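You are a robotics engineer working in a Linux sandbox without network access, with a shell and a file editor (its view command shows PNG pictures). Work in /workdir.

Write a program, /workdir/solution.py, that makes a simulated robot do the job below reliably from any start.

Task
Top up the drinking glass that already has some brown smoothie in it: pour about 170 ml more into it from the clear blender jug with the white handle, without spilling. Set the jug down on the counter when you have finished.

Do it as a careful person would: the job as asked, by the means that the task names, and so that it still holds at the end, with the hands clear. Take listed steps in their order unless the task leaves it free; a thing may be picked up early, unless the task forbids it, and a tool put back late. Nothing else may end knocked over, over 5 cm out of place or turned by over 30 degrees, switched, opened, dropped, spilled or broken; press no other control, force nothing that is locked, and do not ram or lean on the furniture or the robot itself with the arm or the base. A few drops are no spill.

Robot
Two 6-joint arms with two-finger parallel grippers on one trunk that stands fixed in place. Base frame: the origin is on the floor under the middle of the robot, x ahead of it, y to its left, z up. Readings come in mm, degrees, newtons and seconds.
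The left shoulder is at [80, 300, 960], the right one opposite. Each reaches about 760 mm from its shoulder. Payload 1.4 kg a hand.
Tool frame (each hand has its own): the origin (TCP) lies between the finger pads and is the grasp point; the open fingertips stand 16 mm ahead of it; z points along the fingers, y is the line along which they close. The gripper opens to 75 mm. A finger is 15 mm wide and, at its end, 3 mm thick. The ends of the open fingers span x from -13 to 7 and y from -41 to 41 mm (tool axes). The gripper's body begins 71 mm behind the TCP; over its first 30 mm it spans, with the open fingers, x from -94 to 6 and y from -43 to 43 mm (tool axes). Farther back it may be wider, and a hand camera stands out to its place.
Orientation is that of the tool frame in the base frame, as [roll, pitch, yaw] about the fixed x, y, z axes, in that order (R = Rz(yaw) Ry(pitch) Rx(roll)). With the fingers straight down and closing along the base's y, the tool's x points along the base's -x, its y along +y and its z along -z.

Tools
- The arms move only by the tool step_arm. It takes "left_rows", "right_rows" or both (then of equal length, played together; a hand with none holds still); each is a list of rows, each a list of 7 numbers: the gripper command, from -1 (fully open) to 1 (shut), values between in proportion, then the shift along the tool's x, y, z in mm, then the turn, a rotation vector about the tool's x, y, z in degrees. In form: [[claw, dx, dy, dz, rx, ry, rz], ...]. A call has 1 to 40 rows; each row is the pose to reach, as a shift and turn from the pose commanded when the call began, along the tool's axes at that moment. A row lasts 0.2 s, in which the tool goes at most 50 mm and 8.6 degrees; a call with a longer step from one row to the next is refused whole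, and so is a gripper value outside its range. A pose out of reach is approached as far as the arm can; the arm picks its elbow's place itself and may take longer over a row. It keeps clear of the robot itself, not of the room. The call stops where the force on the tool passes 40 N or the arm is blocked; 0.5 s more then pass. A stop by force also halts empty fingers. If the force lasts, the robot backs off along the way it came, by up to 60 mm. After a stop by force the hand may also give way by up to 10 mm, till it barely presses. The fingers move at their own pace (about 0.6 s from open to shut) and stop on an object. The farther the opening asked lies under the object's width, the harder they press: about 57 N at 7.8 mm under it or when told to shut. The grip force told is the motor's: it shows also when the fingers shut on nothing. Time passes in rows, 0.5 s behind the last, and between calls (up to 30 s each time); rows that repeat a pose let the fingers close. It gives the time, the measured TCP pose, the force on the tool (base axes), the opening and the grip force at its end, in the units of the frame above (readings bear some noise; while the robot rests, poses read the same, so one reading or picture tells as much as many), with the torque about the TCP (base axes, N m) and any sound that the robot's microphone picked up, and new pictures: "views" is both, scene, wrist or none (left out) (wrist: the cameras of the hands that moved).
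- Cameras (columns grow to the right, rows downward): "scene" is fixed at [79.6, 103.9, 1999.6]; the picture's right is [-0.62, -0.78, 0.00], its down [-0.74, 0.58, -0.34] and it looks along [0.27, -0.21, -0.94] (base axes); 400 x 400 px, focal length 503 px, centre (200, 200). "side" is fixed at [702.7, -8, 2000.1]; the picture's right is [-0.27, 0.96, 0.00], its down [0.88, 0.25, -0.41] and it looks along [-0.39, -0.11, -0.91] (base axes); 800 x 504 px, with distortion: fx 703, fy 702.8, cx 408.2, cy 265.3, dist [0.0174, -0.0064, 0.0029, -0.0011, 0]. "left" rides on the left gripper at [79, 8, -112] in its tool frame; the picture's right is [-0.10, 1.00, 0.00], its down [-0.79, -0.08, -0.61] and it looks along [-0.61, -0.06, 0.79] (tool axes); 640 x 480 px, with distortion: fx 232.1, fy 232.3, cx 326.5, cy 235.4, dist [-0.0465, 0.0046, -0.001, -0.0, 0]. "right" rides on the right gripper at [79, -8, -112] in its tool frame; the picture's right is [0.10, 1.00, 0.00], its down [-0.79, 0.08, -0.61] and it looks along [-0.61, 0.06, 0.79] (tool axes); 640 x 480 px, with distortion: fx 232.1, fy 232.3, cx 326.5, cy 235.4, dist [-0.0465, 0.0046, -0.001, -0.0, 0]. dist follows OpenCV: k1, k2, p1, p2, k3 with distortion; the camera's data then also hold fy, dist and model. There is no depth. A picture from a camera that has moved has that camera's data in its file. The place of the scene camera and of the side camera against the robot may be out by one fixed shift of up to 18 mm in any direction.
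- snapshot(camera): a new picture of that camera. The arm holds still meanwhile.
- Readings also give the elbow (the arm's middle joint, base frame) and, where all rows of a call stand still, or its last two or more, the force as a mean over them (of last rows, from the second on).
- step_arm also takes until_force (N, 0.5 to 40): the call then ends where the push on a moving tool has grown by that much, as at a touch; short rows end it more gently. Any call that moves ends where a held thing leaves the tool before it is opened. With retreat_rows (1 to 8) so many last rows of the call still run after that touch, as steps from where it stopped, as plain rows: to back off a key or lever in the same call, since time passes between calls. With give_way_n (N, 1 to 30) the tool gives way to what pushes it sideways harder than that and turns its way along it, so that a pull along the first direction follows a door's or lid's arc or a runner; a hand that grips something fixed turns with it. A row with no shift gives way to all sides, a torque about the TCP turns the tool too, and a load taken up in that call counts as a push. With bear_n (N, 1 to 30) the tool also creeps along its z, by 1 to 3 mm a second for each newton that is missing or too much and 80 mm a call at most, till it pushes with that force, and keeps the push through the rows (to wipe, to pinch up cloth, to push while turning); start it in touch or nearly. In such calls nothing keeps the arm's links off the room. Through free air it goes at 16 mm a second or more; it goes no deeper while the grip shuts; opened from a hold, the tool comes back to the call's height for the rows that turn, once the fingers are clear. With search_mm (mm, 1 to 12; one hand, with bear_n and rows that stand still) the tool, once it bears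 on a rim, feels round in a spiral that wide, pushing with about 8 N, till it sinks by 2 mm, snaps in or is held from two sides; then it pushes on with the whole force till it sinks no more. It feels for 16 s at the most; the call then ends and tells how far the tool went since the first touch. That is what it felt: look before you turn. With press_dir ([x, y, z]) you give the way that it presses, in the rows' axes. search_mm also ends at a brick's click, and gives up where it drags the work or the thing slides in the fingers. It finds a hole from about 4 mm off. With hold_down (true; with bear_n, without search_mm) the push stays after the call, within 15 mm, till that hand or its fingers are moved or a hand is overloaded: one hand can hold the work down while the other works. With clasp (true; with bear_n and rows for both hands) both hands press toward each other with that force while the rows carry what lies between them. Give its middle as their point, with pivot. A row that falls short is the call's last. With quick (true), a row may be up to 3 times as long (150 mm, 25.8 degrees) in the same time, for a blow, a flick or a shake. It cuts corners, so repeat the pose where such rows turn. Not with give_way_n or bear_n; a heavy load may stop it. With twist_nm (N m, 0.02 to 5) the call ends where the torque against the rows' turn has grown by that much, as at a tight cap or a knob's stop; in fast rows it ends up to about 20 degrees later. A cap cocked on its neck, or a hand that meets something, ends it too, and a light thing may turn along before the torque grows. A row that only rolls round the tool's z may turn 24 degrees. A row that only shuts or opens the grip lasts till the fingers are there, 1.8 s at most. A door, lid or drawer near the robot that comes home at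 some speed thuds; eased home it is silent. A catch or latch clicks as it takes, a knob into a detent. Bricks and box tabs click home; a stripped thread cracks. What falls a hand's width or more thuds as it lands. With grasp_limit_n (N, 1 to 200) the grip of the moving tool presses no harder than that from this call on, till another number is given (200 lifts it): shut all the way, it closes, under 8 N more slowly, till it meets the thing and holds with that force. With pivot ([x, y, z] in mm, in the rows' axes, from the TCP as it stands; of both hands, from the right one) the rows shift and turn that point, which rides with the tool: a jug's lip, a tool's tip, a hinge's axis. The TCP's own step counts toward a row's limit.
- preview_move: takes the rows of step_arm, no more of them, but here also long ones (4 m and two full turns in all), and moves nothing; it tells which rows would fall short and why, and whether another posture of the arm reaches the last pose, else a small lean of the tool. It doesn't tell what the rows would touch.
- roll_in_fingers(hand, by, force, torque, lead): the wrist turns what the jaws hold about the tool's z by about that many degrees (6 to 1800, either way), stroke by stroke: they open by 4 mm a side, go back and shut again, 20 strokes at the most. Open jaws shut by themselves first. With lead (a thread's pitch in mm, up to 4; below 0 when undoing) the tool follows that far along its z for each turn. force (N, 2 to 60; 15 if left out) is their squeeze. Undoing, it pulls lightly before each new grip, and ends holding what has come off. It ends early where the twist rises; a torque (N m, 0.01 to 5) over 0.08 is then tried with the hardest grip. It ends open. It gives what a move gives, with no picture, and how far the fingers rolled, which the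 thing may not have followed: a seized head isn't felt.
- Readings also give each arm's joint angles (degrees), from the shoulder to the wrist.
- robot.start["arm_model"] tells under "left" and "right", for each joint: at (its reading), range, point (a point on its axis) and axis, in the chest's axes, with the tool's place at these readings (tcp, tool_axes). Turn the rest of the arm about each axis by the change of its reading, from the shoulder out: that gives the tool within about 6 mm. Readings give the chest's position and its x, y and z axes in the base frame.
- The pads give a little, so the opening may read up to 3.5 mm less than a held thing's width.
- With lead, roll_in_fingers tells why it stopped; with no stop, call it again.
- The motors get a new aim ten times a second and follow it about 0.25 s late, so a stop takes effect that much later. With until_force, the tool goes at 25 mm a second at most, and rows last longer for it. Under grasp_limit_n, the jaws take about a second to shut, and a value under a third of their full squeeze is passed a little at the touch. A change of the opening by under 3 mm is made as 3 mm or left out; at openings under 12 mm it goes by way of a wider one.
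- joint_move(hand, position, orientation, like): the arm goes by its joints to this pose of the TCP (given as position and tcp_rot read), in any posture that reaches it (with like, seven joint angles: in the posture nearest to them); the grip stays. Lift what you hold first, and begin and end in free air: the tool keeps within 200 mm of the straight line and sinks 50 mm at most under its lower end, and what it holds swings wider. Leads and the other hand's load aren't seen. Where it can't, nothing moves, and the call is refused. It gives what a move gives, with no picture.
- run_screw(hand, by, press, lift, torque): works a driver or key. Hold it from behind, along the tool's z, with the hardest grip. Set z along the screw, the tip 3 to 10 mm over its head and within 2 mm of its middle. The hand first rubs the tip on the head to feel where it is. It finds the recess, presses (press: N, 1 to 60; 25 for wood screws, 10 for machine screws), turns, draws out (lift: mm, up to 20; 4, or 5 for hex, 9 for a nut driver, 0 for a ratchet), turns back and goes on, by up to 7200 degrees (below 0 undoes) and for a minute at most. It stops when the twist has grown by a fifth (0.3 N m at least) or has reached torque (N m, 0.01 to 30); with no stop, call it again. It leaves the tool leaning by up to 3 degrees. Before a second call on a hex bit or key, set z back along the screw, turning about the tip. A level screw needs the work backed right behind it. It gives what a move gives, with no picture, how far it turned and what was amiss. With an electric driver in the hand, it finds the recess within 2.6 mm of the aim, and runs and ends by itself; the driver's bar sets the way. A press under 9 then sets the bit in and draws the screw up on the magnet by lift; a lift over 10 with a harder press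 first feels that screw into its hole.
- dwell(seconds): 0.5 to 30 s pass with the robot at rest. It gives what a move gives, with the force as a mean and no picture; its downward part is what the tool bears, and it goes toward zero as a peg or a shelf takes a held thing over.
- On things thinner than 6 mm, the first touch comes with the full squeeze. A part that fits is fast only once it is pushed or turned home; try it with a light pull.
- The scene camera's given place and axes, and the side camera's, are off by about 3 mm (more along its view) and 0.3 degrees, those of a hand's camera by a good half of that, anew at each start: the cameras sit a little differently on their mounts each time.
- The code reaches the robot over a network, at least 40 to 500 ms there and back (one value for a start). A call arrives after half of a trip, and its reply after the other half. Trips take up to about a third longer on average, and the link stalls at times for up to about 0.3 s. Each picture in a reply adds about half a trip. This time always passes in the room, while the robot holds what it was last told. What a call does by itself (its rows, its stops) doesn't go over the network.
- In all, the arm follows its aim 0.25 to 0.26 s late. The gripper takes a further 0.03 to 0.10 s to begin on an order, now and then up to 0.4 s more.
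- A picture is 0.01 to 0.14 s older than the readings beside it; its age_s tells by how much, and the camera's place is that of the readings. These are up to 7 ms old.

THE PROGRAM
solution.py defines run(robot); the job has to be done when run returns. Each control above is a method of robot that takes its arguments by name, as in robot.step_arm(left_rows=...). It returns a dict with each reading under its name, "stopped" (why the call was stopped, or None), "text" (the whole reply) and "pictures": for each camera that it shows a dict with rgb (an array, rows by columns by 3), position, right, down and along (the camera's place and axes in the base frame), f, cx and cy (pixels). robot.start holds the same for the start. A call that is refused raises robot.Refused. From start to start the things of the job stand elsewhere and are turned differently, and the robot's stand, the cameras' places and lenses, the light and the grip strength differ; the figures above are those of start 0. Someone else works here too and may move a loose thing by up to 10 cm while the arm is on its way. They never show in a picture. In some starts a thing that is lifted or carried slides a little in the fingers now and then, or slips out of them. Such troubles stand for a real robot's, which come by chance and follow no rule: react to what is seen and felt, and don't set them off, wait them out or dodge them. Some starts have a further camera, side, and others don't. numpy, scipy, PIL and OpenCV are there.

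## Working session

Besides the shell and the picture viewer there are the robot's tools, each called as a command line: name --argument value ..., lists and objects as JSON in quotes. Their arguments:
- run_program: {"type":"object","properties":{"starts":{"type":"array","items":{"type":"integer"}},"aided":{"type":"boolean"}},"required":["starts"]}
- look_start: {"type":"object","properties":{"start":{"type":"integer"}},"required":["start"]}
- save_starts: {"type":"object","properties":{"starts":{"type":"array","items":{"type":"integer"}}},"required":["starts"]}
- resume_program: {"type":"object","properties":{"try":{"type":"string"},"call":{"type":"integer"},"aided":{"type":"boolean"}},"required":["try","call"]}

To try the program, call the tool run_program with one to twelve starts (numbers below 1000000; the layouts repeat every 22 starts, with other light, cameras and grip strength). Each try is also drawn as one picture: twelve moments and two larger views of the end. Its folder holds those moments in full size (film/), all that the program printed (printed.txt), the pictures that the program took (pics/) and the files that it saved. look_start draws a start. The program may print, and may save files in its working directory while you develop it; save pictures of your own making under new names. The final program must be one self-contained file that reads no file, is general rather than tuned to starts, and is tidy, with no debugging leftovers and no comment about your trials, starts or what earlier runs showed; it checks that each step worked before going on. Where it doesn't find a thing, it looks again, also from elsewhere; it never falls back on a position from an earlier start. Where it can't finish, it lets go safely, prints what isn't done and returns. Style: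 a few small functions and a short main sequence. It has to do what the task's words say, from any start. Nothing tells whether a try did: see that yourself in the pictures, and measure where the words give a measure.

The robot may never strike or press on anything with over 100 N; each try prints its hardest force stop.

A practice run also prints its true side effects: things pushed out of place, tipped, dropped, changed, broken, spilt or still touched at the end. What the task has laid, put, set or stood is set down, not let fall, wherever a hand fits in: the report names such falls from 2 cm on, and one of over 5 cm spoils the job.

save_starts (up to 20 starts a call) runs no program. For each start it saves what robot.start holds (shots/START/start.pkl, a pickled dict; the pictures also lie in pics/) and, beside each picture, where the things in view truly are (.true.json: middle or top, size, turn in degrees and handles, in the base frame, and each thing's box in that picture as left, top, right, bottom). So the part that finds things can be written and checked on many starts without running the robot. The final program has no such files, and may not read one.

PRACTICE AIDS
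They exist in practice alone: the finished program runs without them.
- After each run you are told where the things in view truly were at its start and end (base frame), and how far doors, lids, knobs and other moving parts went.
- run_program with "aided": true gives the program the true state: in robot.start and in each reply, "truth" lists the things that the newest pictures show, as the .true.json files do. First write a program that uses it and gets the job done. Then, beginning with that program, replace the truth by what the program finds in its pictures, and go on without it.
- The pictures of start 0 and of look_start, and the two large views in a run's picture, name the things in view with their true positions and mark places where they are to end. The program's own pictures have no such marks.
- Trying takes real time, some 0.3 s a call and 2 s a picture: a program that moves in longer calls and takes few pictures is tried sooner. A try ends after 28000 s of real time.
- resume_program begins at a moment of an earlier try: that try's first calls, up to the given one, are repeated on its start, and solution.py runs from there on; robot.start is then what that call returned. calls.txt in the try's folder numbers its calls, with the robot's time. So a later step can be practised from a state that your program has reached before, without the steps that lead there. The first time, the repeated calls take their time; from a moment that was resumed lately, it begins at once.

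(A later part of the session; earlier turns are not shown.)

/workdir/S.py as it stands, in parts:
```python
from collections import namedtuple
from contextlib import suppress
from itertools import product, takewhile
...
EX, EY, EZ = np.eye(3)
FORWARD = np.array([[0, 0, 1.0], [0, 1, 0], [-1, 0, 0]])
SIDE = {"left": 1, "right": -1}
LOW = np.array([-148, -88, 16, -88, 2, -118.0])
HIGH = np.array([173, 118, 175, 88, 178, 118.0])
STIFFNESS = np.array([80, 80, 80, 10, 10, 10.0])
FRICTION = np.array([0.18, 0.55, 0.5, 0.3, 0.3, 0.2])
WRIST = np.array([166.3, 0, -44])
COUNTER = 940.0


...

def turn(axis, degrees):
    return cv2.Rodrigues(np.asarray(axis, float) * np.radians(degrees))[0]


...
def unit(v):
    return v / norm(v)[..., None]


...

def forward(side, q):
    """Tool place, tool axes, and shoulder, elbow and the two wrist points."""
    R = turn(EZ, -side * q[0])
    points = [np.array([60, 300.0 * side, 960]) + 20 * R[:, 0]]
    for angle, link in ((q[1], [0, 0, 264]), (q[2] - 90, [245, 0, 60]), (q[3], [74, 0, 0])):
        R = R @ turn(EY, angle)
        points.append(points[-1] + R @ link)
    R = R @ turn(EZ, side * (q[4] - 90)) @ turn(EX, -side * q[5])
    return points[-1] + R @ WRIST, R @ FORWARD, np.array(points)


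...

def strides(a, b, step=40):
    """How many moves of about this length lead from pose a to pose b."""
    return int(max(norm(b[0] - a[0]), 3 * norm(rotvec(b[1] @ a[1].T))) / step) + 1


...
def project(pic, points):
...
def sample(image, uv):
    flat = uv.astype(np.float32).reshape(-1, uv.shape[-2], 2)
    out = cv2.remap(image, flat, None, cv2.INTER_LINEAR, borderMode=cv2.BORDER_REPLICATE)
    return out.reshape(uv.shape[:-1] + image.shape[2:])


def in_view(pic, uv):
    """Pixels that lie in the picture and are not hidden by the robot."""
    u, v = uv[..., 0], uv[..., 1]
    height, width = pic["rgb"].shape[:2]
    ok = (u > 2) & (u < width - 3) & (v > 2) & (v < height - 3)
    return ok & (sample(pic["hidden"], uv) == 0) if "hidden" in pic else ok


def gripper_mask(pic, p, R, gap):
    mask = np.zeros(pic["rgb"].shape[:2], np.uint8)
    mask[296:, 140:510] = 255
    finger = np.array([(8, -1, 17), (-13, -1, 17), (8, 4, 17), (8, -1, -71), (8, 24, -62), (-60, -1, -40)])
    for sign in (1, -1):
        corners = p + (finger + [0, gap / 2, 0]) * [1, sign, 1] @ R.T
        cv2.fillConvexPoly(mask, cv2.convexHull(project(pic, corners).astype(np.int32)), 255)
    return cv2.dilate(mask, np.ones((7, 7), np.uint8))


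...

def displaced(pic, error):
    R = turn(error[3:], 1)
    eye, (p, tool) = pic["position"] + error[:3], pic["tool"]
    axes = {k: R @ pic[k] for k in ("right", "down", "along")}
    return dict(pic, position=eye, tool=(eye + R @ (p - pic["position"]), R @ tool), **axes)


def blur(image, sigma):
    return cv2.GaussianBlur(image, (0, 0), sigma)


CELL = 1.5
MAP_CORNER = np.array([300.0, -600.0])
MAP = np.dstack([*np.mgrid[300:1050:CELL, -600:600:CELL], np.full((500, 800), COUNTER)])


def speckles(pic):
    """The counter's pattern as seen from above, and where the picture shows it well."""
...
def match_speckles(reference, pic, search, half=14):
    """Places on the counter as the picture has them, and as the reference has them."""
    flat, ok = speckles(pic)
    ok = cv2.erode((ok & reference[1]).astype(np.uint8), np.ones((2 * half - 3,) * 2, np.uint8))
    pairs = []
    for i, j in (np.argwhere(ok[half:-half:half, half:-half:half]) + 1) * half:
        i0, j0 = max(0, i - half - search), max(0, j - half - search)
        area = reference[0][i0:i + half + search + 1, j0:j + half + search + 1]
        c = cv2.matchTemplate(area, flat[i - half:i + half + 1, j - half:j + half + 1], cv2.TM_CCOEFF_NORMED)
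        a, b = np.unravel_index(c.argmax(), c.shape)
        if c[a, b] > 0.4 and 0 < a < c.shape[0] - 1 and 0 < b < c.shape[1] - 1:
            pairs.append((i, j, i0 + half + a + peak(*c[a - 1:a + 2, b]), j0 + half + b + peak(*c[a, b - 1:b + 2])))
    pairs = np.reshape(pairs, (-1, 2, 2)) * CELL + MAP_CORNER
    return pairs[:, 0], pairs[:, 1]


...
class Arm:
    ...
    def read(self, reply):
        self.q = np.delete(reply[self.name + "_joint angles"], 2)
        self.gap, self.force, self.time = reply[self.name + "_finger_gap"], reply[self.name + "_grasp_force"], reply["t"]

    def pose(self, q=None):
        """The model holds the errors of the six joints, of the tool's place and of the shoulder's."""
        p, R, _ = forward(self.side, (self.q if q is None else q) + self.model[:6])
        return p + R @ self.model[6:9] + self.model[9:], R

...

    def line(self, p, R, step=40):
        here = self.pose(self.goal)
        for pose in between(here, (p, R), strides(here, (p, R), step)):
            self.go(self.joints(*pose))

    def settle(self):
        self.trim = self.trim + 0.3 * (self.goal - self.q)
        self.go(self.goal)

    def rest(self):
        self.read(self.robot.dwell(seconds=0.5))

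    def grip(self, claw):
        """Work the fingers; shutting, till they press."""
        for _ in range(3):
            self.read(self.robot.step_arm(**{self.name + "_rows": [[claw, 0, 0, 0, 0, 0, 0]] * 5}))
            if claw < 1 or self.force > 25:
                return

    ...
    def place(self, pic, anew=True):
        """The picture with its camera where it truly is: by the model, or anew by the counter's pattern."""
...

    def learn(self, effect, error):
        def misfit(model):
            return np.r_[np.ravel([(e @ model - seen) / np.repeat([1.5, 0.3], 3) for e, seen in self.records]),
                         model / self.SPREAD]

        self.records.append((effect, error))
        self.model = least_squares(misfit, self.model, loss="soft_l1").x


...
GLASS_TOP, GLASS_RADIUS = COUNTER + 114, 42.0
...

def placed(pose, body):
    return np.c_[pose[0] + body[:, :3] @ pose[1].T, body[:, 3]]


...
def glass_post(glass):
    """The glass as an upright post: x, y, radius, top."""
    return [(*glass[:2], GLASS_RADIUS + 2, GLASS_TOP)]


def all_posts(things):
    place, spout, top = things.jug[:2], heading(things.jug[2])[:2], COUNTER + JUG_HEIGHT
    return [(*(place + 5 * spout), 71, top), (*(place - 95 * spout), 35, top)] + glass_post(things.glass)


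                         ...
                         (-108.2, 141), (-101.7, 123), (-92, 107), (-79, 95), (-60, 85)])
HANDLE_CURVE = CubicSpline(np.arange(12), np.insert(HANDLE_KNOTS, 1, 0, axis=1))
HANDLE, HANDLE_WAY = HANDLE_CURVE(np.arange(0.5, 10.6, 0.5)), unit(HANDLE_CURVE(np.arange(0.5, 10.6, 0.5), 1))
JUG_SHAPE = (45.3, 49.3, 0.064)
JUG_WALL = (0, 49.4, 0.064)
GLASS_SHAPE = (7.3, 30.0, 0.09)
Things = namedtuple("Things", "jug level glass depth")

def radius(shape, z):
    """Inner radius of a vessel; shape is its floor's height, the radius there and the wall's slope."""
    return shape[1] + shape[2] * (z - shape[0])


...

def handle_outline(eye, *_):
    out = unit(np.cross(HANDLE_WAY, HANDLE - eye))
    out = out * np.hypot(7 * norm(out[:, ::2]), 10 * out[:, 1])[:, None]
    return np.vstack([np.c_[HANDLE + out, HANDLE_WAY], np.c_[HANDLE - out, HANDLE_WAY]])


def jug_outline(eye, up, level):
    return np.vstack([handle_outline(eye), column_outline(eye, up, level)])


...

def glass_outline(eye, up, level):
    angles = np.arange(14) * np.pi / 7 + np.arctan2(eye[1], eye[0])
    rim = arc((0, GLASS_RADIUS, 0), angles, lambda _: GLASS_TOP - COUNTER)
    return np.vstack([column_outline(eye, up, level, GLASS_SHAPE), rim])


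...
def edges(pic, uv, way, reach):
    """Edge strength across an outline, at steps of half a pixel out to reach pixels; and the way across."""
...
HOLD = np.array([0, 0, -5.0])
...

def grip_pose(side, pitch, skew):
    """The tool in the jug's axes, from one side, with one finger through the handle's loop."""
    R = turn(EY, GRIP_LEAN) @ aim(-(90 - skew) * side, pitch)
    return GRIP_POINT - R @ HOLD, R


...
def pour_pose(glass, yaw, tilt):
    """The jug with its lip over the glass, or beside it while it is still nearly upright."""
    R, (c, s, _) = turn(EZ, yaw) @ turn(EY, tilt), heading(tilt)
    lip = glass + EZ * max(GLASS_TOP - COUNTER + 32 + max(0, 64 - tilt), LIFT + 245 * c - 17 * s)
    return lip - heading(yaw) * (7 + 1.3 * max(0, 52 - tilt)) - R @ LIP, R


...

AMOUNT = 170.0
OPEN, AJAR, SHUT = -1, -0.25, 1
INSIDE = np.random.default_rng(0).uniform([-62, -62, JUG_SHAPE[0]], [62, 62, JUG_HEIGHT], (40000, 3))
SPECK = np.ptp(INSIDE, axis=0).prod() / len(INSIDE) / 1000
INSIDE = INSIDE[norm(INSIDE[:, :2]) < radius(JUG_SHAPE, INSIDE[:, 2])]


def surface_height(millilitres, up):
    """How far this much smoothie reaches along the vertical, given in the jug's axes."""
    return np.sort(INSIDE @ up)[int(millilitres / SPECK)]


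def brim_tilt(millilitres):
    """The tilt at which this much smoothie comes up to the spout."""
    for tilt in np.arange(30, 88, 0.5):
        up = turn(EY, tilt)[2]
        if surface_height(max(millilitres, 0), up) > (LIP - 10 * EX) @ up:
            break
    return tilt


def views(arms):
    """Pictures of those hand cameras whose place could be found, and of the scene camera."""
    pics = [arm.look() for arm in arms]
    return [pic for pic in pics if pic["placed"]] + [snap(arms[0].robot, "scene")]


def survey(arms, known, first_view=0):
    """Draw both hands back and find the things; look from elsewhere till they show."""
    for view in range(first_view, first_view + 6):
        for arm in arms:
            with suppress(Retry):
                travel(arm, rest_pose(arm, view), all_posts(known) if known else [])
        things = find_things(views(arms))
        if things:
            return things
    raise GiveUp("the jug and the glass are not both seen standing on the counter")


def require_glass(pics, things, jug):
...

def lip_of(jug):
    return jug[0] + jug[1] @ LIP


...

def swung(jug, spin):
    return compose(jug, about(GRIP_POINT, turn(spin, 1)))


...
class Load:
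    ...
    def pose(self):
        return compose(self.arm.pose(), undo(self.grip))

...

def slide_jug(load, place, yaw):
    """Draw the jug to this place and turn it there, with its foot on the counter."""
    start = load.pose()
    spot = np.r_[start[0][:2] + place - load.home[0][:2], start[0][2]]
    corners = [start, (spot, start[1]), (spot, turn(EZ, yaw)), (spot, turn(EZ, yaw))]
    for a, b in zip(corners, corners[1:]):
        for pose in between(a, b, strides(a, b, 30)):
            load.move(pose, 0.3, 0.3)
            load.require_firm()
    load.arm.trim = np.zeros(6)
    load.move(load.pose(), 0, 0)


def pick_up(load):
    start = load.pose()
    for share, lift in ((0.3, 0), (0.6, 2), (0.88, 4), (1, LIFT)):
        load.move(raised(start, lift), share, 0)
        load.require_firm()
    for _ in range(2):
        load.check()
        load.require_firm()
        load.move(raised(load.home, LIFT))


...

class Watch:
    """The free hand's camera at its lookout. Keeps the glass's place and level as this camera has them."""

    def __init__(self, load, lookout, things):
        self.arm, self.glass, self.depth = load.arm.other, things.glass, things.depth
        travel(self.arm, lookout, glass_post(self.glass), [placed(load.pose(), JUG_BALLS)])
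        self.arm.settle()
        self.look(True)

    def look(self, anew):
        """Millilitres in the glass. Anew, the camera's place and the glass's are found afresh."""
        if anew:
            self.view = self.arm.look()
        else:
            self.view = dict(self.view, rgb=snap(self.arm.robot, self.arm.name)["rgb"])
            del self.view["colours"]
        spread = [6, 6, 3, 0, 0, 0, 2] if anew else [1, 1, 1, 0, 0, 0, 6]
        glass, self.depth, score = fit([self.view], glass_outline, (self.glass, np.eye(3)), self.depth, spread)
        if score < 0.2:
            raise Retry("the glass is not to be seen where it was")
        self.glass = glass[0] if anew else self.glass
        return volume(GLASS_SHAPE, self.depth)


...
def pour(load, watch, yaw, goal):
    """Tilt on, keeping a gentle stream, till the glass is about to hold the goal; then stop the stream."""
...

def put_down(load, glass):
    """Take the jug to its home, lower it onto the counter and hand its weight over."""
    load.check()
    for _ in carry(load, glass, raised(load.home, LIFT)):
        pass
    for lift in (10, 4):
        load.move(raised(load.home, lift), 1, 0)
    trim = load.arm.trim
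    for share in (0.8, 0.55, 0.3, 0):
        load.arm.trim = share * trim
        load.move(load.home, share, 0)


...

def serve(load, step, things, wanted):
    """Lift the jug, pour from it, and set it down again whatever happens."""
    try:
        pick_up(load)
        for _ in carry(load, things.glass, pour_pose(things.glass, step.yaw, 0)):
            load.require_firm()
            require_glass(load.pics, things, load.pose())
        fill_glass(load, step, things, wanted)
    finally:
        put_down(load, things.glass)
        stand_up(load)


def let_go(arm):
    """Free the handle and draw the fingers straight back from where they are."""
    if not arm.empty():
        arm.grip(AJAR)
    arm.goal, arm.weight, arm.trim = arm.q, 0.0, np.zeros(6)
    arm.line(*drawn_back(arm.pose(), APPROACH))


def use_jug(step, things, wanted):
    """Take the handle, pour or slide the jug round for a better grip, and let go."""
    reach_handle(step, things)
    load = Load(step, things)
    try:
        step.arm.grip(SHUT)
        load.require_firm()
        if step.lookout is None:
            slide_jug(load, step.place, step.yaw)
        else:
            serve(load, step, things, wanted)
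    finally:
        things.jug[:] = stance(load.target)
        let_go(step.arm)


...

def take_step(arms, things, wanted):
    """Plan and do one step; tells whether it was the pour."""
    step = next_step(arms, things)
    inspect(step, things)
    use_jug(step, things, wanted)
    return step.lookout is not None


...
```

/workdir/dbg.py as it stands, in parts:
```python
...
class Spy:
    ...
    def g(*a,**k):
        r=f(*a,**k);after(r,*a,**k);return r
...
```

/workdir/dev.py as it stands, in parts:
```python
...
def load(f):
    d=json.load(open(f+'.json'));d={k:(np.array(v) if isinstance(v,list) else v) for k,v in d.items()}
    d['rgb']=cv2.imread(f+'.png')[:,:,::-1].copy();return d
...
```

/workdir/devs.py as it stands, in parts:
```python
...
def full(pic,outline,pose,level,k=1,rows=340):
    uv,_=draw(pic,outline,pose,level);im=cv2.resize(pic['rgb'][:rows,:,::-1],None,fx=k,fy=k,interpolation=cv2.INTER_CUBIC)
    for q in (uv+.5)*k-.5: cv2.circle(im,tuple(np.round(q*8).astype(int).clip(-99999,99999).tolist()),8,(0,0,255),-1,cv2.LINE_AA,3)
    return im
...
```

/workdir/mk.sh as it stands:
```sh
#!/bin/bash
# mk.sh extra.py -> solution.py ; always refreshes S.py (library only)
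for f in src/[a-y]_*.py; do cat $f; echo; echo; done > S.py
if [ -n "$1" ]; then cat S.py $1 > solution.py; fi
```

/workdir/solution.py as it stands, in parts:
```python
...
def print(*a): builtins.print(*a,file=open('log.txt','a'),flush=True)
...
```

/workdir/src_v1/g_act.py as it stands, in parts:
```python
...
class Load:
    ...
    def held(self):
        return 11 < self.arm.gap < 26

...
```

```bash
cd /workdir; python - <<'E'
def sub(p,*pairs):
    s=open(p).read()
    for a,b in pairs:
        assert s.count(a)==1,(p,a,s.count(a));s=s.replace(a,b)
    open(p,'w').write(s)
def head(p,t):
    s=open(p).read();open(p,'w').write(f"# {t} ".ljust(100,'-')+"\n\n"+s)
sub('src/a_base.py',
('from collections import namedtuple\n','''"""Top up the glass of smoothie from the blender jug, and set the jug down again.

The jug and the glass are found by laying their outlines on the pictures' edges. One hand takes the jug's handle,
having first slid the jug round where the handle cannot be poured from as it stands. It tilts the jug over the glass
while the other hand's camera measures the level. Units are mm, degrees, newtons and millilitres.
"""
from collections import namedtuple
'''),
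('''FORWARD = np.array([[0, 0, 1.0], [0, 1, 0], [-1, 0, 0]])
SIDE = {"left": 1, "right": -1}
LOW = np.array([-148, -88, 16, -88, 2, -118.0])
HIGH = np.array([173, 118, 175, 88, 178, 118.0])
STIFFNESS = np.array([80, 80, 80, 10, 10, 10.0])
FRICTION = np.array([0.18, 0.55, 0.5, 0.3, 0.3, 0.2])
WRIST = np.array([166.3, 0, -44])
COUNTER = 940.0
''','''AMOUNT = 170.0

# The arms: joint ranges, N m a radian, degrees lost to friction, and the TCP from the wrist.
FORWARD = np.array([[0, 0, 1.0], [0, 1, 0], [-1, 0, 0]])
SIDE = {"left": 1, "right": -1}
LOW = np.array([-148, -88, 16, -88, 2, -118.0])
HIGH = np.array([173, 118, 175, 88, 178, 118.0])
STIFFNESS = np.array([80, 80, 80, 10, 10, 10.0])
FRICTION = np.array([0.18, 0.55, 0.5, 0.3, 0.3, 0.2])
WRIST = np.array([166.3, 0, -44])
AJAR, SHUT = -0.25, 1

# The counter's height, and a grid on it for matching its pattern.
COUNTER, CELL = 940.0, 1.5
MAP = np.dstack([*np.mgrid[300:1050:CELL, -600:600:CELL], np.full((500, 800), COUNTER)])

# The vessels in their own axes: z up from the foot, x toward the spout. A shape is floor height, radius and slope.
JUG_SHAPE, JUG_WALL, JUG_HEIGHT = (45.3, 49.3, 0.064), (0, 49.4, 0.064), 245.0
GLASS_SHAPE, GLASS_RADIUS, GLASS_HEIGHT = (7.3, 30.0, 0.09), 42.0, 114.0
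LIP = np.array([75, 0, JUG_HEIGHT])
GRIP_POINT, GRIP_LEAN = np.array([-115.0, 0, 177]), 4
HANDLE_KNOTS = np.array([(-67, 230), (-82, 232), (-96.5, 228), (-107, 216), (-113.4, 200), (-115.2, 180),
                         (-113, 160.5), (-108.2, 141), (-101.7, 123), (-92, 107), (-79, 95), (-60, 85)])

# The hand and the jug as balls (x, y, z, radius), for keeping them clear of things.
HAND_BALLS = np.array([[-3, 32, 4, 14], [-3, -32, 4, 14], [-22, 28, -32, 28], [-22, -28, -32, 28],
                       [-18, 22, -85, 32], [-18, -22, -85, 32], [-70, 22, -85, 32], [-70, -22, -85, 32],
                       [-44, 0, -125, 42], [-44, 0, -170, 58], [85, 0, -118, 22], [40, 0, -118, 14]], float)
JUG_BALLS = np.array([[0, 0, 40, 62], [0, 0, 110, 64], [0, 0, 195, 80], [-90, 0, 200, 38], [-85, 0, 125, 38]], float)

# Grips on the handle as (dip, skew), with their extra cost; how high the jug is carried; how far a hand stands off.
GRIPS = {(10, 0): 0, (20, 0): 0.15, (3, 0): 0.2, (30, 0): 0.3, (10, 25): 0.1, (3, 25): 0.3, (10, 50): 0.2,
         (25, 50): 0.3, (10, -10): 0.5, (25, -10): 0.6, (15, 85): 0.3}
LIFT, APPROACH = 20.0, 78.0
SAFELY_ON_COUNTER = 520.0

Things = namedtuple("Things", "jug level glass depth")
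Step = namedtuple("Step", "cost arm grip yaw lookout place", defaults=[None] * 5)
'''),
('def turn(axis, degrees):','# Poses '.ljust(100,'-')+'\n\ndef turn(axis, degrees):'),
('def forward(side, q):',"# An arm's joints ".ljust(100,'-')+'\n\ndef forward(side, q):'))
s=open('src/a_base.py').read();i=s.index('def strides');j=s.index("# An arm's joints")
open('src/a_base.py','w').write(s[:j]+s[i:]+"\n\n"+s[j:i].rstrip()+"\n")
sub('src/b_cam.py',('''CELL = 1.5
MAP_CORNER = np.array([300.0, -600.0])
MAP = np.dstack([*np.mgrid[300:1050:CELL, -600:600:CELL], np.full((500, 800), COUNTER)])


''',''),('* CELL + MAP_CORNER','* CELL + MAP[0, 0, :2]'))
s=open('src/d_plan.py').read();s=s[s.index('def placed'):].replace('GLASS_RADIUS + 2, GLASS_TOP','GLASS_RADIUS + 2, COUNTER + GLASS_HEIGHT');open('src/d_plan.py','w').write(s)
s=open('src/e_see.py').read()
s='''HANDLE_CURVE = CubicSpline(np.arange(12), np.insert(HANDLE_KNOTS, 1, 0, axis=1))
HANDLE, HANDLE_WAY = HANDLE_CURVE(np.arange(0.5, 10.6, 0.5)), unit(HANDLE_CURVE(np.arange(0.5, 10.6, 0.5), 1))


'''+s[s.index('def radius'):].replace('GLASS_TOP - COUNTER','GLASS_HEIGHT').replace('''"""Inner radius of a vessel; shape is its floor's height, the radius there and the wall's slope."""
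    ''','');open('src/e_see.py','w').write(s)
s=open('src/f_hold.py').read();s=s[s.index('def grip_pose'):].replace('GLASS_TOP - COUNTER','GLASS_HEIGHT').replace('GRIP_POINT - R @ HOLD, R','GRIP_POINT + 5 * R[:, 2], R').replace('LIFT + 245 * c','LIFT + JUG_HEIGHT * c');open('src/f_hold.py','w').write(s)
sub('src/g_act.py',('AMOUNT = 170.0\nOPEN, AJAR, SHUT = -1, -0.25, 1\n',''))
sub('src/c_arm.py',('if claw < 1 or','if claw != SHUT or'))
head('src/b_cam.py','Pictures, and where their cameras are')
head('src/c_arm.py','Moving an arm')
head('src/e_see.py','Finding the jug and the glass')
head('src/f_hold.py','Choosing hand, grip and way to pour')
head('src/g_act.py','The steps of the job')
head('src/h_main.py','Main sequence')
E
./mk.sh; grep -n "GLASS_TOP\|HOLD\b\|MAP_CORNER" S.py dbg.py; awk 'length>120{print FILENAME": "FNR": "$0}' src/*.py; python -c "import S"; sed -n 1,25p src/d_plan.py | head -5
```

```text
src/c_arm.py: 17:         self.gap, self.force, self.time = reply[self.name + "_finger_gap"], reply[self.name + "_grasp_force"], reply["t"]
def placed(pose, body):
    return np.c_[pose[0] + body[:, :3] @ pose[1].T, body[:, 3]]


def balls(arm, q):
```

```bash
cd /workdir; python - <<'E'
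def sub(p,*pairs):
    s=open(p).read()
    for a,b in pairs:
        assert s.count(a)==1,(p,a,s.count(a));s=s.replace(a,b)
    open(p,'w').write(s)
H=lambda t:f"# {t} ".ljust(100,'-')+"\n\n"
sub('src/c_arm.py',('''        self.gap, self.force, self.time = reply[self.name + "_finger_gap"], reply[self.name + "_grasp_force"], reply["t"]
''','''        self.gap, self.force = reply[self.name + "_finger_gap"], reply[self.name + "_grasp_force"]
        self.time = reply["t"]
'''),
('''    def line(self, p, R, step=40):
''','''    def line(self, p, R, step=40):
        """Go straight to this pose."""
'''),
('''    def settle(self):
''','''    def settle(self):
        """Trim away some of the error that the last move left."""
'''),
('''    def learn(self, effect, error):
''','''    def learn(self, effect, error):
        """Fit the model to all the errors seen in the camera's place."""
'''))
sub('src/b_cam.py',('''def gripper_mask(pic, p, R, gap):
''','''def gripper_mask(pic, p, R, gap):
    """What a hand covers of its own camera's picture."""
'''),('''def displaced(pic, error):
''','''def displaced(pic, error):
    """The picture with its camera shifted and turned by this error."""
'''))
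sub('src/e_see.py',('''def handle_outline(eye, *_):
''','''def handle_outline(eye, *_):
    """Both edges of the handle. Like every outline: rows of a point and the line's way there."""
'''),('''def jug_outline(eye, up, level):
''','''def jug_outline(eye, up, level):
    """The jug's handle and its smoothie."""
'''),('''def glass_outline(eye, up, level):
''','''def glass_outline(eye, up, level):
    """The glass's smoothie and its rim."""
'''))
sub('src/d_plan.py',('''def all_posts(things):
''','''def all_posts(things):
    """The jug's body, its handle and the glass as posts."""
'''))
s=open('src/g_act.py').read()
cut=lambda a,b:s[s.index(a):s.index(b)]
inside=cut('INSIDE = np.random','def views');look=cut('def views','def lip_of');hold=cut('def lip_of','def slide_jug')
move=cut('def slide_jug','class Watch');pour=cut('class Watch','def put_down');down=cut('def put_down','def serve');rest=s[s.index('def serve'):]
i=rest.index('def let_go');j=rest.index('def use_jug')
inside="# Specks of equal volume that fill the jug.\n"+inside
open('src/g_act.py','w').write(H('Looking round and reaching')+look+H('Holding and carrying the jug')+inside+hold+move+down+rest[i:j]+H('Pouring')+pour.rstrip()+"\n")
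m=open('src/h_main.py').read();k=m.index('def take_step')
open('src/h_main.py','w').write(m[:k]+rest[:i]+rest[j:].rstrip()+"\n\n\n"+m[k:])
sub('src/g_act.py',('''def pick_up(load):
''','''def pick_up(load):
    """Take the jug's weight over bit by bit, and see that it has come up with the hand."""
'''),('''def swung(jug, spin):
''','''def swung(jug, spin):
    """The jug turned about the point where it is held."""
'''))
E
./mk.sh; cp S.py solution.py; python -c "import solution"; wc -l solution.py; sed -n '/^# Main sequence/,$p' solution.py; tail -c 200 solution.py | od -c | tail -3
```

```text
1243 solution.py
# Main sequence ------------------------------------------------------------------------------------

def wake(robot):
    """Both arms, with hands that stand low drawn up clear of the counter."""
    reference = speckles(robot.start["pictures"]["scene"])
    arms = left, right = Arm(robot, "left", reference), Arm(robot, "right", reference)
    left.other, right.other = right, left
    for arm in arms:
        if arm.q[2] > 105:
            with suppress(Retry):
                arm.line(arm.pose()[0] + [-30, 0, 130], arm.pose()[1])
    return arms


def serve(load, step, things, wanted):
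    """Lift the jug, pour from it, and set it down again whatever happens."""
    try:
        pick_up(load)
        for _ in carry(load, things.glass, pour_pose(things.glass, step.yaw, 0)):
            load.require_firm()
            require_glass(load.pics, things, load.pose())
        fill_glass(load, step, things, wanted)
    finally:
        put_down(load, things.glass)
        stand_up(load)


def use_jug(step, things, wanted):
    """Take the handle, pour or slide the jug round for a better grip, and let go."""
    reach_handle(step, things)
    load = Load(step, things)
    try:
        step.arm.grip(SHUT)
        load.require_firm()
        if step.lookout is None:
            slide_jug(load, step.place, step.yaw)
        else:
            serve(load, step, things, wanted)
    finally:
        things.jug[:] = stance(load.target)
        let_go(step.arm)


def take_step(arms, things, wanted):
    """Plan and do one step; tells whether it was the pour."""
    step = next_step(arms, things)
    inspect(step, things)
    use_jug(step, things, wanted)
    return step.lookout is not None


def run(robot):
    arms, added, failures = wake(robot), 0, 0
    try:
        things = survey(arms, None)
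        before = volume(GLASS_SHAPE, things.depth)
        for _ in range(14):
            try:
                poured = take_step(arms, things, AMOUNT - added)
            except Retry as trouble:
                print("Looking again:", trouble)
                poured, failures = False, failures + 1
            things = survey(arms, things, failures)
            added = volume(GLASS_SHAPE, things.depth) - before
            if added > AMOUNT - (30 if poured else 15):
                print(f"Done: about {added:.0f} ml poured into the glass, and the jug stands on the counter.")
                return
        raise GiveUp("the steps keep failing")
    except GiveUp as trouble:
        print(f"Not done: {trouble}. About {added:.0f} of the {AMOUNT:.0f} ml were last seen added to the glass.")


0000260   a   d   d   e   d       t   o       t   h   e       g   l   a
0000300   s   s   .   "   )  \n  \n  \n
0000310
```

```bash
cd /workdir; cat > fin.sh <<'E'
#!/bin/bash
./mk.sh; python -c "open('solution.py','w').write(open('S.py').read().rstrip()+'\n')"; python -c "import solution" && md5sum solution.py
E
chmod +x fin.sh; ./fin.sh; python -c "
import random;random.seed(7)
L=list(range(22));random.shuffle(L);S=[random.randrange(2000,45000)*22+l for l in L];print(S[:12],S[12:])"
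```

```text
e92b20c66d19b19c415fb4081f3928b4  solution.py
[365865, 953233, 948638, 884569, 133195, 876076, 888249, 615931, 115484, 362754, 111157, 846598] [236002, 461538, 648305, 251977, 823551, 213820, 867131, 488764, 851778, 304578]
```

run_program --starts '[365865,953233,948638,884569,133195,876076,888249,615931,115484,362754,111157,846598]'

```text
start 365865: the program ran to its end; ended at 303 s after 383 calls; force stops 0; side effects: none; picture: runs/048_start365865/film.png
truly, at the start (base frame, mm): blender jug middle [640.0, -109.0, 1063.0], turned -102.0 degrees; patterned glass middle [597.0, 157.0, 997.0], turned -31.0 degrees; right counter cupboard door middle [527.0, -279.0, 530.0], turned to 0.0 degrees (shut 0.0, open 108.0)
truly, at the end (base frame, mm): blender jug middle [526.0, -5.0, 1063.0], turned -103.0 degrees; patterned glass middle [597.0, 157.0, 997.0], turned -31.0 degrees
truly, parts that move: right counter cupboard door turns from 0 (shut) to 108 (open) degrees: 0 at the start, 0 to 0 on the way, 0 at the end; pulse button slides from 0 (shut) to 4 (open) mm: -0 at the start, -0 to -0 on the way, -0 at the end; top left drawer slides from 0 (shut) to 475 (open) mm: 0 at the start, 0 to 0 on the way, 0 at the end; blender speed dial turns from 0 (shut) to 135 (open) degrees: 0 at the start, 0 to 0 on the way, 0 at the end
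Looking again: the handle does not sit firmly in the fingers
Done: about 166 ml poured into the glass, and the jug stands on the counter.

start 953233: the program ran to its end; ended at 184 s after 259 calls; force stops 0; side effects: none; picture: runs/048_start953233/film.png
truly, at the start (base frame, mm): blender jug middle [554.0, -248.0, 1063.0], turned 96.0 degrees; patterned glass middle [562.0, 20.0, 997.0], turned 63.0 degrees; top left drawer middle [674.0, 395.0, 813.0], slid to 0.0 (shut 0.0, open 475.0); right counter cupboard door middle [477.0, -429.0, 530.0], turned to 0.0 degrees (shut 0.0, open 108.0); second left drawer middle [674.0, 395.0, 662.0], slid to 0.0 (shut 0.0, open 475.0)
truly, at the end (base frame, mm): blender jug middle [572.0, -232.0, 1063.0], turned 97.0 degrees; patterned glass middle [562.0, 20.0, 997.0], turned 63.0 degrees
truly, parts that move: top left drawer slides from 0 (shut) to 475 (open) mm: 0 at the start, 0 to 0 on the way, 0 at the end; right counter cupboard door turns from 0 (shut) to 108 (open) degrees: 0 at the start, 0 to 0 on the way, 0 at the end; second left drawer slides from 0 (shut) to 475 (open) mm: 0 at the start, 0 to 0 on the way, 0 at the end
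Done: about 175 ml poured into the glass, and the jug stands on the counter.

start 948638: the program ran to its end; ended at 187 s after 281 calls; force stops 0; side effects: none; picture: runs/048_start948638/film.png
truly, at the start (base frame, mm): blender jug middle [484.0, -109.0, 1063.0], turned 4.0 degrees; patterned glass middle [556.0, 262.0, 997.0], turned -114.0 degrees; top left drawer middle [574.0, 495.0, 813.0], slid to 0.0 (shut 0.0, open 475.0); spinach leaf middle [643.0, -363.0, 960.0], turned -101.0 degrees; pulse button middle [603.0, 590.0, 986.0], slid to -0.0 (shut 0.0, open 4.0); spinach leaf middle [656.0, -486.0, 958.0], turned -124.0 degrees; dish cloth middle [465.0, -828.0, 941.0], its own corners [[350.0, -784.0, 941.0], [351.0, -785.0, 943.0], [569.0, -769.0, 943.0], [569.0, -767.0, 941.0]], 52% lying open
truly, at the end (base frame, mm): blender jug middle [488.0, -105.0, 1063.0], turned 9.0 degrees; patterned glass middle [556.0, 262.0, 997.0], turned -114.0 degrees; spinach leaf middle [643.0, -363.0, 960.0], turned -101.0 degrees
truly, parts that move: top left drawer slides from 0 (shut) to 475 (open) mm: 0 at the start, 0 to 0 on the way, 0 at the end; pulse button slides from 0 (shut) to 4 (open) mm: -0 at the start, -0 to -0 on the way, -0 at the end
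Done: about 167 ml poured into the glass, and the jug stands on the counter.

start 884569: the program ran to its end; ended at 132 s after 256 calls; force stops 0; side effects: none; picture: runs/048_start884569/film.png
truly, at the start (base frame, mm): blender jug middle [559.0, -155.0, 1063.0], turned 85.0 degrees; patterned glass middle [513.0, 59.0, 997.0], turned 89.0 degrees; top left drawer middle [624.0, 445.0, 813.0], slid to 0.0 (shut 0.0, open 475.0); pulse button middle [653.0, 540.0, 986.0], slid to -0.0 (shut 0.0, open 4.0)
truly, at the end (base frame, mm): blender jug middle [559.0, -155.0, 1063.0], turned 87.0 degrees; patterned glass middle [513.0, 59.0, 997.0], turned 89.0 degrees
truly, parts that move: top left drawer slides from 0 (shut) to 475 (open) mm: 0 at the start, 0 to 0 on the way, 0 at the end; pulse button slides from 0 (shut) to 4 (open) mm: -0 at the start, -0 to -0 on the way, -0 at the end
Done: about 167 ml poured into the glass, and the jug stands on the counter.

start 133195: the program ran to its end; ended at 210 s after 318 calls; force stops 0; side effects: none; picture: runs/048_start133195/film.png
truly, at the start (base frame, mm): blender jug middle [583.0, -163.0, 1063.0], turned 55.0 degrees; patterned glass middle [698.0, 181.0, 997.0], turned 56.0 degrees; top left drawer middle [624.0, 445.0, 813.0], slid to 0.0 (shut 0.0, open 475.0); pulse button middle [653.0, 540.0, 986.0], slid to -0.0 (shut 0.0, open 4.0)
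truly, at the end (base frame, mm): blender jug middle [587.0, -149.0, 1063.0], turned 40.0 degrees; patterned glass middle [698.0, 181.0, 997.0], turned 56.0 degrees
truly, parts that move: top left drawer slides from 0 (shut) to 475 (open) mm: 0 at the start, 0 to 0 on the way, 0 at the end; pulse button slides from 0 (shut) to 4 (open) mm: -0 at the start, -0 to -0 on the way, -0 at the end
Done: about 171 ml poured into the glass, and the jug stands on the counter.

start 876076: the program ran to its end; ended at 300 s after 353 calls; force stops 0; side effects: none; picture: runs/048_start876076/film.png
truly, at the start (base frame, mm): blender jug middle [594.0, -164.0, 1063.0], turned -105.0 degrees; patterned glass middle [587.0, 124.0, 997.0], turned -7.0 degrees; top left drawer middle [624.0, 445.0, 813.0], slid to 0.0 (shut 0.0, open 475.0); pulse button middle [653.0, 540.0, 986.0], slid to -0.0 (shut 0.0, open 4.0)
truly, at the end (base frame, mm): blender jug middle [538.0, -115.0, 1063.0], turned -106.0 degrees; patterned glass middle [587.0, 124.0, 997.0], turned -7.0 degrees
truly, parts that move: top left drawer slides from 0 (shut) to 475 (open) mm: 0 at the start, 0 to 0 on the way, 0 at the end; pulse button slides from 0 (shut) to 4 (open) mm: -0 at the start, -0 to -0 on the way, -0 at the end; blender speed dial turns from 0 (shut) to 135 (open) degrees: 0 at the start, 0 to 0 on the way, 0 at the end; drive coupling turns from 0 (shut) to 360 (open) degrees: 0 at the start, 0 to 0 on the way, 0 at the end
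Done: about 169 ml poured into the glass, and the jug stands on the counter.

start 888249: the program ran to its end; ended at 209 s after 335 calls; force stops 0; side effects: none; picture: runs/048_start888249/film.png
truly, at the start (base frame, mm): blender jug middle [493.0, -170.0, 1063.0], turned 82.0 degrees; patterned glass middle [627.0, 173.0, 997.0], turned -30.0 degrees; top left drawer middle [574.0, 495.0, 813.0], slid to 0.0 (shut 0.0, open 475.0); pulse button middle [603.0, 590.0, 986.0], slid to -0.0 (shut 0.0, open 4.0); dish cloth middle [465.0, -828.0, 941.0], its own corners [[350.0, -784.0, 941.0], [351.0, -785.0, 943.0], [569.0, -769.0, 943.0], [569.0, -767.0, 941.0]], 52% lying open
truly, at the end (base frame, mm): blender jug middle [486.0, -170.0, 1063.0], turned 52.0 degrees; patterned glass middle [627.0, 173.0, 997.0], turned -30.0 degrees; spinach leaf middle [643.0, -363.0, 960.0], turned -101.0 degrees
truly, parts that move: top left drawer slides from 0 (shut) to 475 (open) mm: 0 at the start, 0 to 0 on the way, 0 at the end; pulse button slides from 0 (shut) to 4 (open) mm: -0 at the start, -0 to -0 on the way, -0 at the end
Done: about 162 ml poured into the glass, and the jug stands on the counter.

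start 615931: the program ran to its end; ended at 265 s after 478 calls; force stops 0; side effects: none; picture: runs/048_start615931/film.png
truly, at the start (base frame, mm): blender jug middle [550.0, -117.0, 1063.0], turned 7.0 degrees; patterned glass middle [524.0, 96.0, 997.0], turned -57.0 degrees; pulse button middle [603.0, 490.0, 986.0], slid to -0.0 (shut 0.0, open 4.0); top left drawer middle [574.0, 395.0, 813.0], slid to 0.0 (shut 0.0, open 475.0); blender speed dial middle [597.0, 550.0, 993.0], turned to 0.0 degrees (shut 0.0, open 135.0); spinach leaf middle [643.0, -463.0, 960.0], turned -101.0 degrees; spinach leaf middle [656.0, -586.0, 958.0], turned -124.0 degrees
truly, at the end (base frame, mm): blender jug middle [550.0, -108.0, 1063.0], turned 6.0 degrees; patterned glass middle [524.0, 96.0, 997.0], turned -57.0 degrees
truly, parts that move: pulse button slides from 0 (shut) to 4 (open) mm: -0 at the start, -0 to -0 on the way, -0 at the end; top left drawer slides from 0 (shut) to 475 (open) mm: 0 at the start, 0 to 0 on the way, 0 at the end; blender speed dial turns from 0 (shut) to 135 (open) degrees: 0 at the start, 0 to 0 on the way, 0 at the end
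Looking again: the jug has slid in the fingers
Done: about 159 ml poured into the glass, and the jug stands on the counter.

start 115484: the program ran to its end; ended at 221 s after 326 calls; force stops 0; side effects: none; picture: runs/048_start115484/film.png
truly, at the start (base frame, mm): blender jug middle [499.0, -85.0, 1063.0], turned -112.0 degrees; patterned glass middle [467.0, 123.0, 997.0], turned -110.0 degrees; top left drawer middle [574.0, 495.0, 813.0], slid to 0.0 (shut 0.0, open 475.0); pulse button middle [603.0, 590.0, 986.0], slid to -0.0 (shut 0.0, open 4.0); spinach leaf middle [643.0, -363.0, 960.0], turned -101.0 degrees; dish cloth middle [465.0, -828.0, 941.0], its own corners [[350.0, -784.0, 941.0], [351.0, -785.0, 943.0], [569.0, -769.0, 943.0], [569.0, -767.0, 941.0]], 52% lying open
truly, at the end (base frame, mm): blender jug middle [504.0, -85.0, 1063.0], turned -112.0 degrees; patterned glass middle [467.0, 123.0, 997.0], turned -110.0 degrees
truly, parts that move: top left drawer slides from 0 (shut) to 475 (open) mm: 0 at the start, 0 to 0 on the way, 0 at the end; pulse button slides from 0 (shut) to 4 (open) mm: -0 at the start, -0 to -0 on the way, -0 at the end
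Done: about 179 ml poured into the glass, and the jug stands on the counter.

start 362754: the program ran to its end; ended at 246 s after 286 calls; force stops 0; side effects: none; picture: runs/048_start362754/film.png
truly, at the start (base frame, mm): blender jug middle [492.0, -135.0, 1063.0], turned 74.0 degrees; patterned glass middle [646.0, 254.0, 997.0], turned 111.0 degrees; top left drawer middle [624.0, 495.0, 813.0], slid to 0.0 (shut 0.0, open 475.0)
truly, at the end (base frame, mm): blender jug middle [492.0, -131.0, 1063.0], turned 74.0 degrees; patterned glass middle [646.0, 254.0, 997.0], turned 111.0 degrees
truly, parts that move: top left drawer slides from 0 (shut) to 475 (open) mm: 0 at the start, 0 to 0 on the way, 0 at the end
Done: about 175 ml poured into the glass, and the jug stands on the counter.

start 111157: the program ran to its end; ended at 206 s after 287 calls; force stops 0; side effects: none; picture: runs/048_start111157/film.png
truly, at the start (base frame, mm): blender jug middle [560.0, -232.0, 1063.0], turned -11.0 degrees; patterned glass middle [595.0, -14.0, 997.0], turned -81.0 degrees; top left drawer middle [624.0, 445.0, 813.0], slid to 0.0 (shut 0.0, open 475.0); pulse button middle [653.0, 540.0, 986.0], slid to -0.0 (shut 0.0, open 4.0)
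truly, at the end (base frame, mm): blender jug middle [576.0, -258.0, 1063.0], turned 59.0 degrees; patterned glass middle [595.0, -14.0, 997.0], turned -81.0 degrees
truly, parts that move: top left drawer slides from 0 (shut) to 475 (open) mm: 0 at the start, 0 to 0 on the way, 0 at the end; pulse button slides from 0 (shut) to 4 (open) mm: -0 at the start, -0 to -0 on the way, -0 at the end
Done: about 171 ml poured into the glass, and the jug stands on the counter.

start 846598: the program ran to its end; ended at 207 s after 369 calls; force stops 0; side effects: none; picture: runs/048_start846598/film.png
truly, at the start (base frame, mm): blender jug middle [511.0, -63.0, 1063.0], turned -2.0 degrees; patterned glass middle [672.0, 222.0, 997.0], turned 171.0 degrees; top left drawer middle [624.0, 495.0, 813.0], slid to 0.0 (shut 0.0, open 475.0)
truly, at the end (base frame, mm): blender jug middle [520.0, -47.0, 1063.0], turned 2.0 degrees; patterned glass middle [672.0, 222.0, 997.0], turned 171.0 degrees
truly, parts that move: top left drawer slides from 0 (shut) to 475 (open) mm: 0 at the start, 0 to 0 on the way, 0 at the end
Looking again: the jug has slid in the fingers
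Done: about 172 ml poured into the glass, and the jug stands on the counter.
```

View /workdir/runs/048_start365865/film.png

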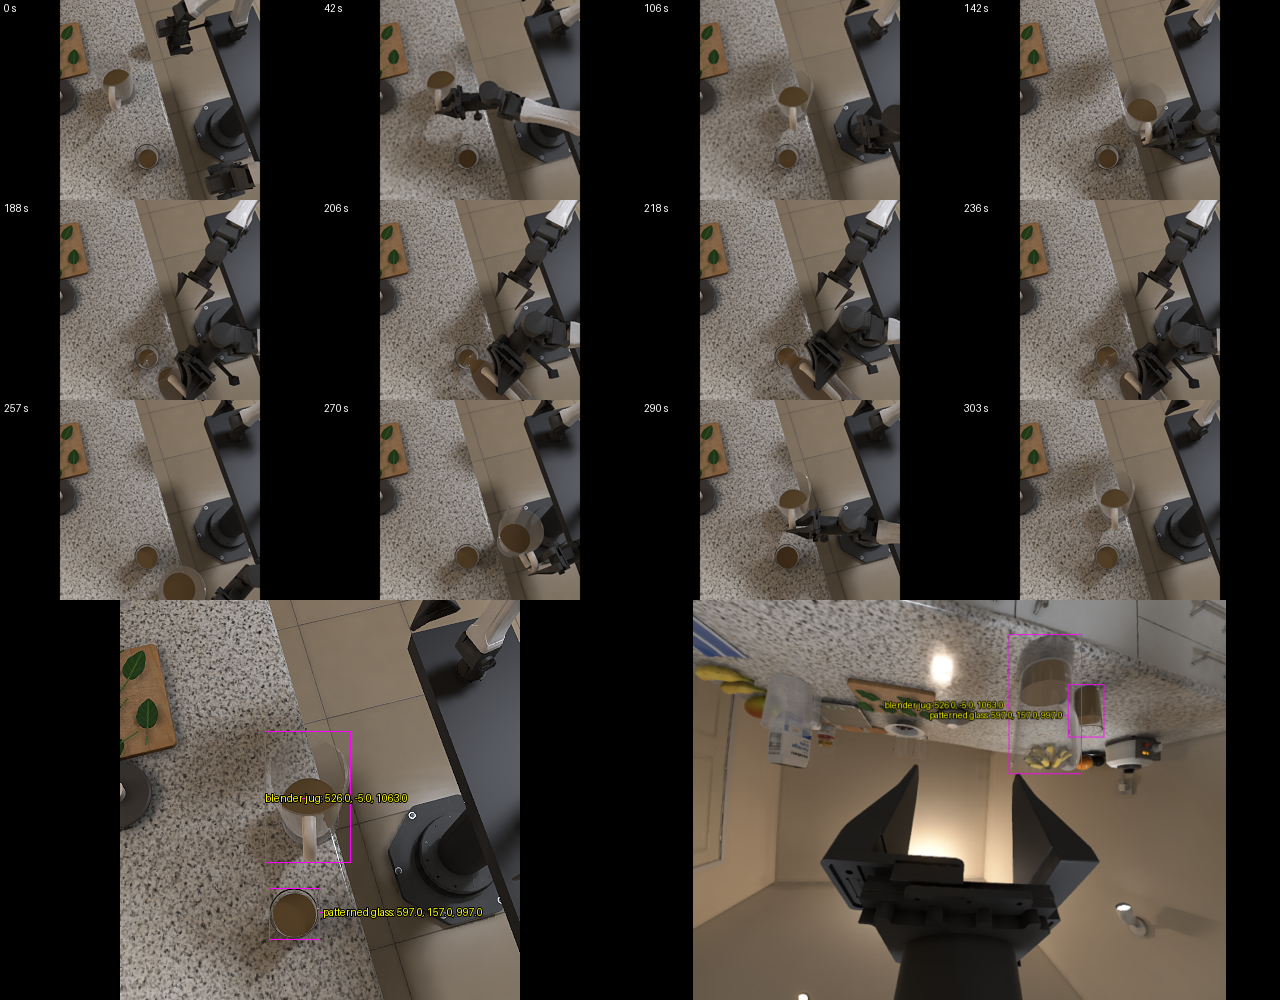

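```bash
cd /workdir; cp solution.py good_048.py; ls runs/048_start365865 runs/048_start365865/film; ls runs/048_start365865/pics | wc -l; ls runs/048_start365865/pics | tail -8; grep -n -i "stopped\|thud\|blocked" runs/048_start365865/calls.txt | head; sed -n 20,26p runs/048_start365865/calls.txt | cut -c1-250; df -h . | tail -1
```

```text
runs/048_start365865:
calls.txt
film
film.png
pics
printed.txt
solution.py

runs/048_start365865/film:
00_0s.png
01_42s.png
02_106s.png
03_142s.png
04_188s.png
05_206s.png
06_218s.png
07_236s.png
08_257s.png
09_270s.png
10_290s.png
11_303s.png
380
390_left.json
390_left.png
400_left.json
400_left.png
401_right.json
401_right.png
402_scene.json
402_scene.png
20 24.0 s snapshot
21 24.6 s snapshot
22 27.4 s step_arm
23 28.5 s joint_move
24 29.6 s joint_move
25 30.7 s joint_move
26 31.6 s joint_move
/dev/vda        252G   13G   69G  16% /
```

```bash
cd /workdir; ls shots | tr '\n' ' '; cat > p41.py <<'E'
from S import *
import pickle,glob,json
np.set_printoptions(precision=2,suppress=True,linewidth=200)
import matplotlib
E
cat > p41.py <<'E'
from S import *
import pickle,glob,json
np.set_printoptions(precision=2,suppress=True,linewidth=200)
ims=[]
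for n in range(22):
    st=pickle.load(open(f'shots/{n}/start.pkl','rb'));pic=st['pictures']['scene']
    T={}
    for f in glob.glob(f'shots/{n}/**/*.true.json',recursive=True):
        j=json.load(open(f));j=j['things'] if isinstance(j,dict) and 'things' in j else j
        for t in j: T[t['name']]=t
    uv=project(pic,MAP);ok=in_view(pic,uv)
    flat=sample(np.log(cv2.cvtColor(pic['rgb'],cv2.COLOR_RGB2GRAY)+np.float32(10)),uv)
    e=blur(abs(blur(flat,0.7)-blur(flat,3)),2)
    prof=np.nanmedian(np.where(ok,e,np.nan)[:250,200:600],1)
    d=T.get('top left drawer',{}).get('centre',[0])[0]
    jug=T['blender jug'];g=T['patterned glass']
    edge=300+CELL*np.argmax(prof>0.6*np.median(prof[130:]))
    print(n,d,edge,jug['centre'][:2],jug['yaw'],g['centre'][:2],(prof[::20]*100).round(1))
    if n in(1,5,17,2): ims.append(np.clip((flat[:300]-3)*100,0,255).astype(np.uint8))
cv2.imwrite('v/edge.png',np.vstack(ims)[::1])
E
python p41.py 2>&1 | tail -24
```

```text
0 1 10 11 12 13 14 15 16 17 18 19 2 20 21 22 23 24 25 26 27 28 29 3 30 31 32 33 34 35 36 37 38 39 4 5 6 7 8 9 0 574.0 322.5 [451.0, -132.0] 111.0 [437.0, 62.0] [0.4 5.8 5.8 5.7 5.2 5.  5.6 5.6 5.5 5.  4.9 5.  5.4]
1 574.0 319.5 [455.0, -89.0] -155.0 [515.0, 88.0] [2.4 8.8 7.6 7.7 7.7 7.2 7.  7.  7.2 8.1 7.6 7.8 8.5]
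2 624.0 322.5 [509.0, -165.0] 91.0 [541.0, 142.0] [0.8 4.4 0.9 6.7 6.7 5.8 6.1 5.3 5.5 5.9 6.  6.5 5.8]
3 624.0 300.0 [521.0, -297.0] 124.0 [547.0, 56.0] [5.7 3.3 1.1 7.4 6.5 6.7 6.1 5.7 5.1 5.7 6.  6.3 6.4]
4 624.0 370.5 [522.0, -184.0] -27.0 [685.0, 74.0] [0.6 0.6 0.6 6.2 5.8 5.5 5.7 5.3 5.3 4.4 6.2 6.4 5.6]
5 0 324.0 [640.0, -109.0] -102.0 [597.0, 157.0] [1.3 8.6 0.8 0.7 0.9 0.8 7.1 5.5 5.6 4.8 4.7 4.3 4.5]
6 574.0 318.0 [499.0, -85.0] -112.0 [467.0, 123.0] [1.8 5.8 5.7 6.1 6.1 5.8 3.9 4.5 5.1 5.2 5.  4.8 5.7]
7 624.0 385.5 [583.0, -163.0] 55.0 [698.0, 181.0] [0.9 0.8 0.8 5.6 6.  6.2 6.3 6.7 6.4 6.6 6.8 7.7 7.2]
8 674.0 364.5 [572.0, -111.0] 115.0 [646.0, 198.0] [0.6 0.6 1.1 4.2 3.5 7.1 7.  6.5 7.2 6.8 6.  6.2 6.5]
9 574.0 315.0 [499.0, -82.0] -173.0 [642.0, 155.0] [2.6 7.8 7.7 7.6 7.7 6.1 6.  5.9 6.3 6.5 7.2 6.5 6.9]
10 624.0 376.5 [489.0, -174.0] 2.0 [557.0, 82.0] [1.6 2.6 2.8 6.6 5.4 5.9 5.5 5.8 5.4 5.7 6.1 6.3 6.4]
11 574.0 318.0 [435.0, -259.0] -4.0 [638.0, 80.0] [ 1.1 11.7  7.2  7.3  7.9  6.8  6.3  6.7  5.8  6.2  6.9  7.2  7.5]
12 624.0 300.0 [615.0, -85.0] 15.0 [547.0, 169.0] [4.1 0.9 1.1 7.3 6.4 5.9 6.4 6.6 5.4 5.2 6.  6.3 6.4]
13 624.0 379.5 [560.0, -232.0] -11.0 [595.0, -14.0] [0.5 0.5 0.6 7.4 6.4 6.5 6.8 6.1 5.6 5.4 5.9 6.6 7.2]
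14 624.0 327.0 [594.0, -164.0] -105.0 [587.0, 124.0] [4.1 4.6 1.9 7.9 8.  7.3 8.5 8.2 7.3 6.7 7.1 6.9 7.1]
15 624.0 388.5 [559.0, -155.0] 85.0 [513.0, 59.0] [0.6 0.5 0.5 5.8 7.8 8.3 7.8 7.5 6.5 6.8 6.3 8.1 7.8]
16 624.0 322.5 [511.0, -63.0] -2.0 [672.0, 222.0] [1.  3.7 1.1 8.7 7.  6.9 6.9 6.3 5.9 5.5 6.1 6.4 7.5]
17 674.0 346.5 [554.0, -248.0] 96.0 [562.0, 20.0] [0.8 0.9 5.5 0.7 0.6 8.2 7.5 7.9 7.2 6.5 5.9 7.1 7. ]
18 624.0 388.5 [492.0, -135.0] 74.0 [646.0, 254.0] [0.9 1.  1.3 5.7 6.4 6.4 6.  6.4 6.8 7.3 7.3 7.2 7. ]
19 574.0 300.0 [550.0, -117.0] 7.0 [524.0, 96.0] [6.  4.9 7.2 7.8 7.7 8.1 7.1 6.9 7.  7.3 5.7 6.2 6.2]
20 574.0 342.0 [484.0, -109.0] 4.0 [556.0, 262.0] [0.4 0.4 6.1 6.3 5.5 6.1 5.7 5.9 6.  6.9 6.2 5.8 6.5]
21 574.0 316.5 [493.0, -170.0] 82.0 [627.0, 173.0] [1.6 4.9 5.  4.6 4.6 4.9 4.5 4.4 4.5 4.6 4.  4.  4.4]
```

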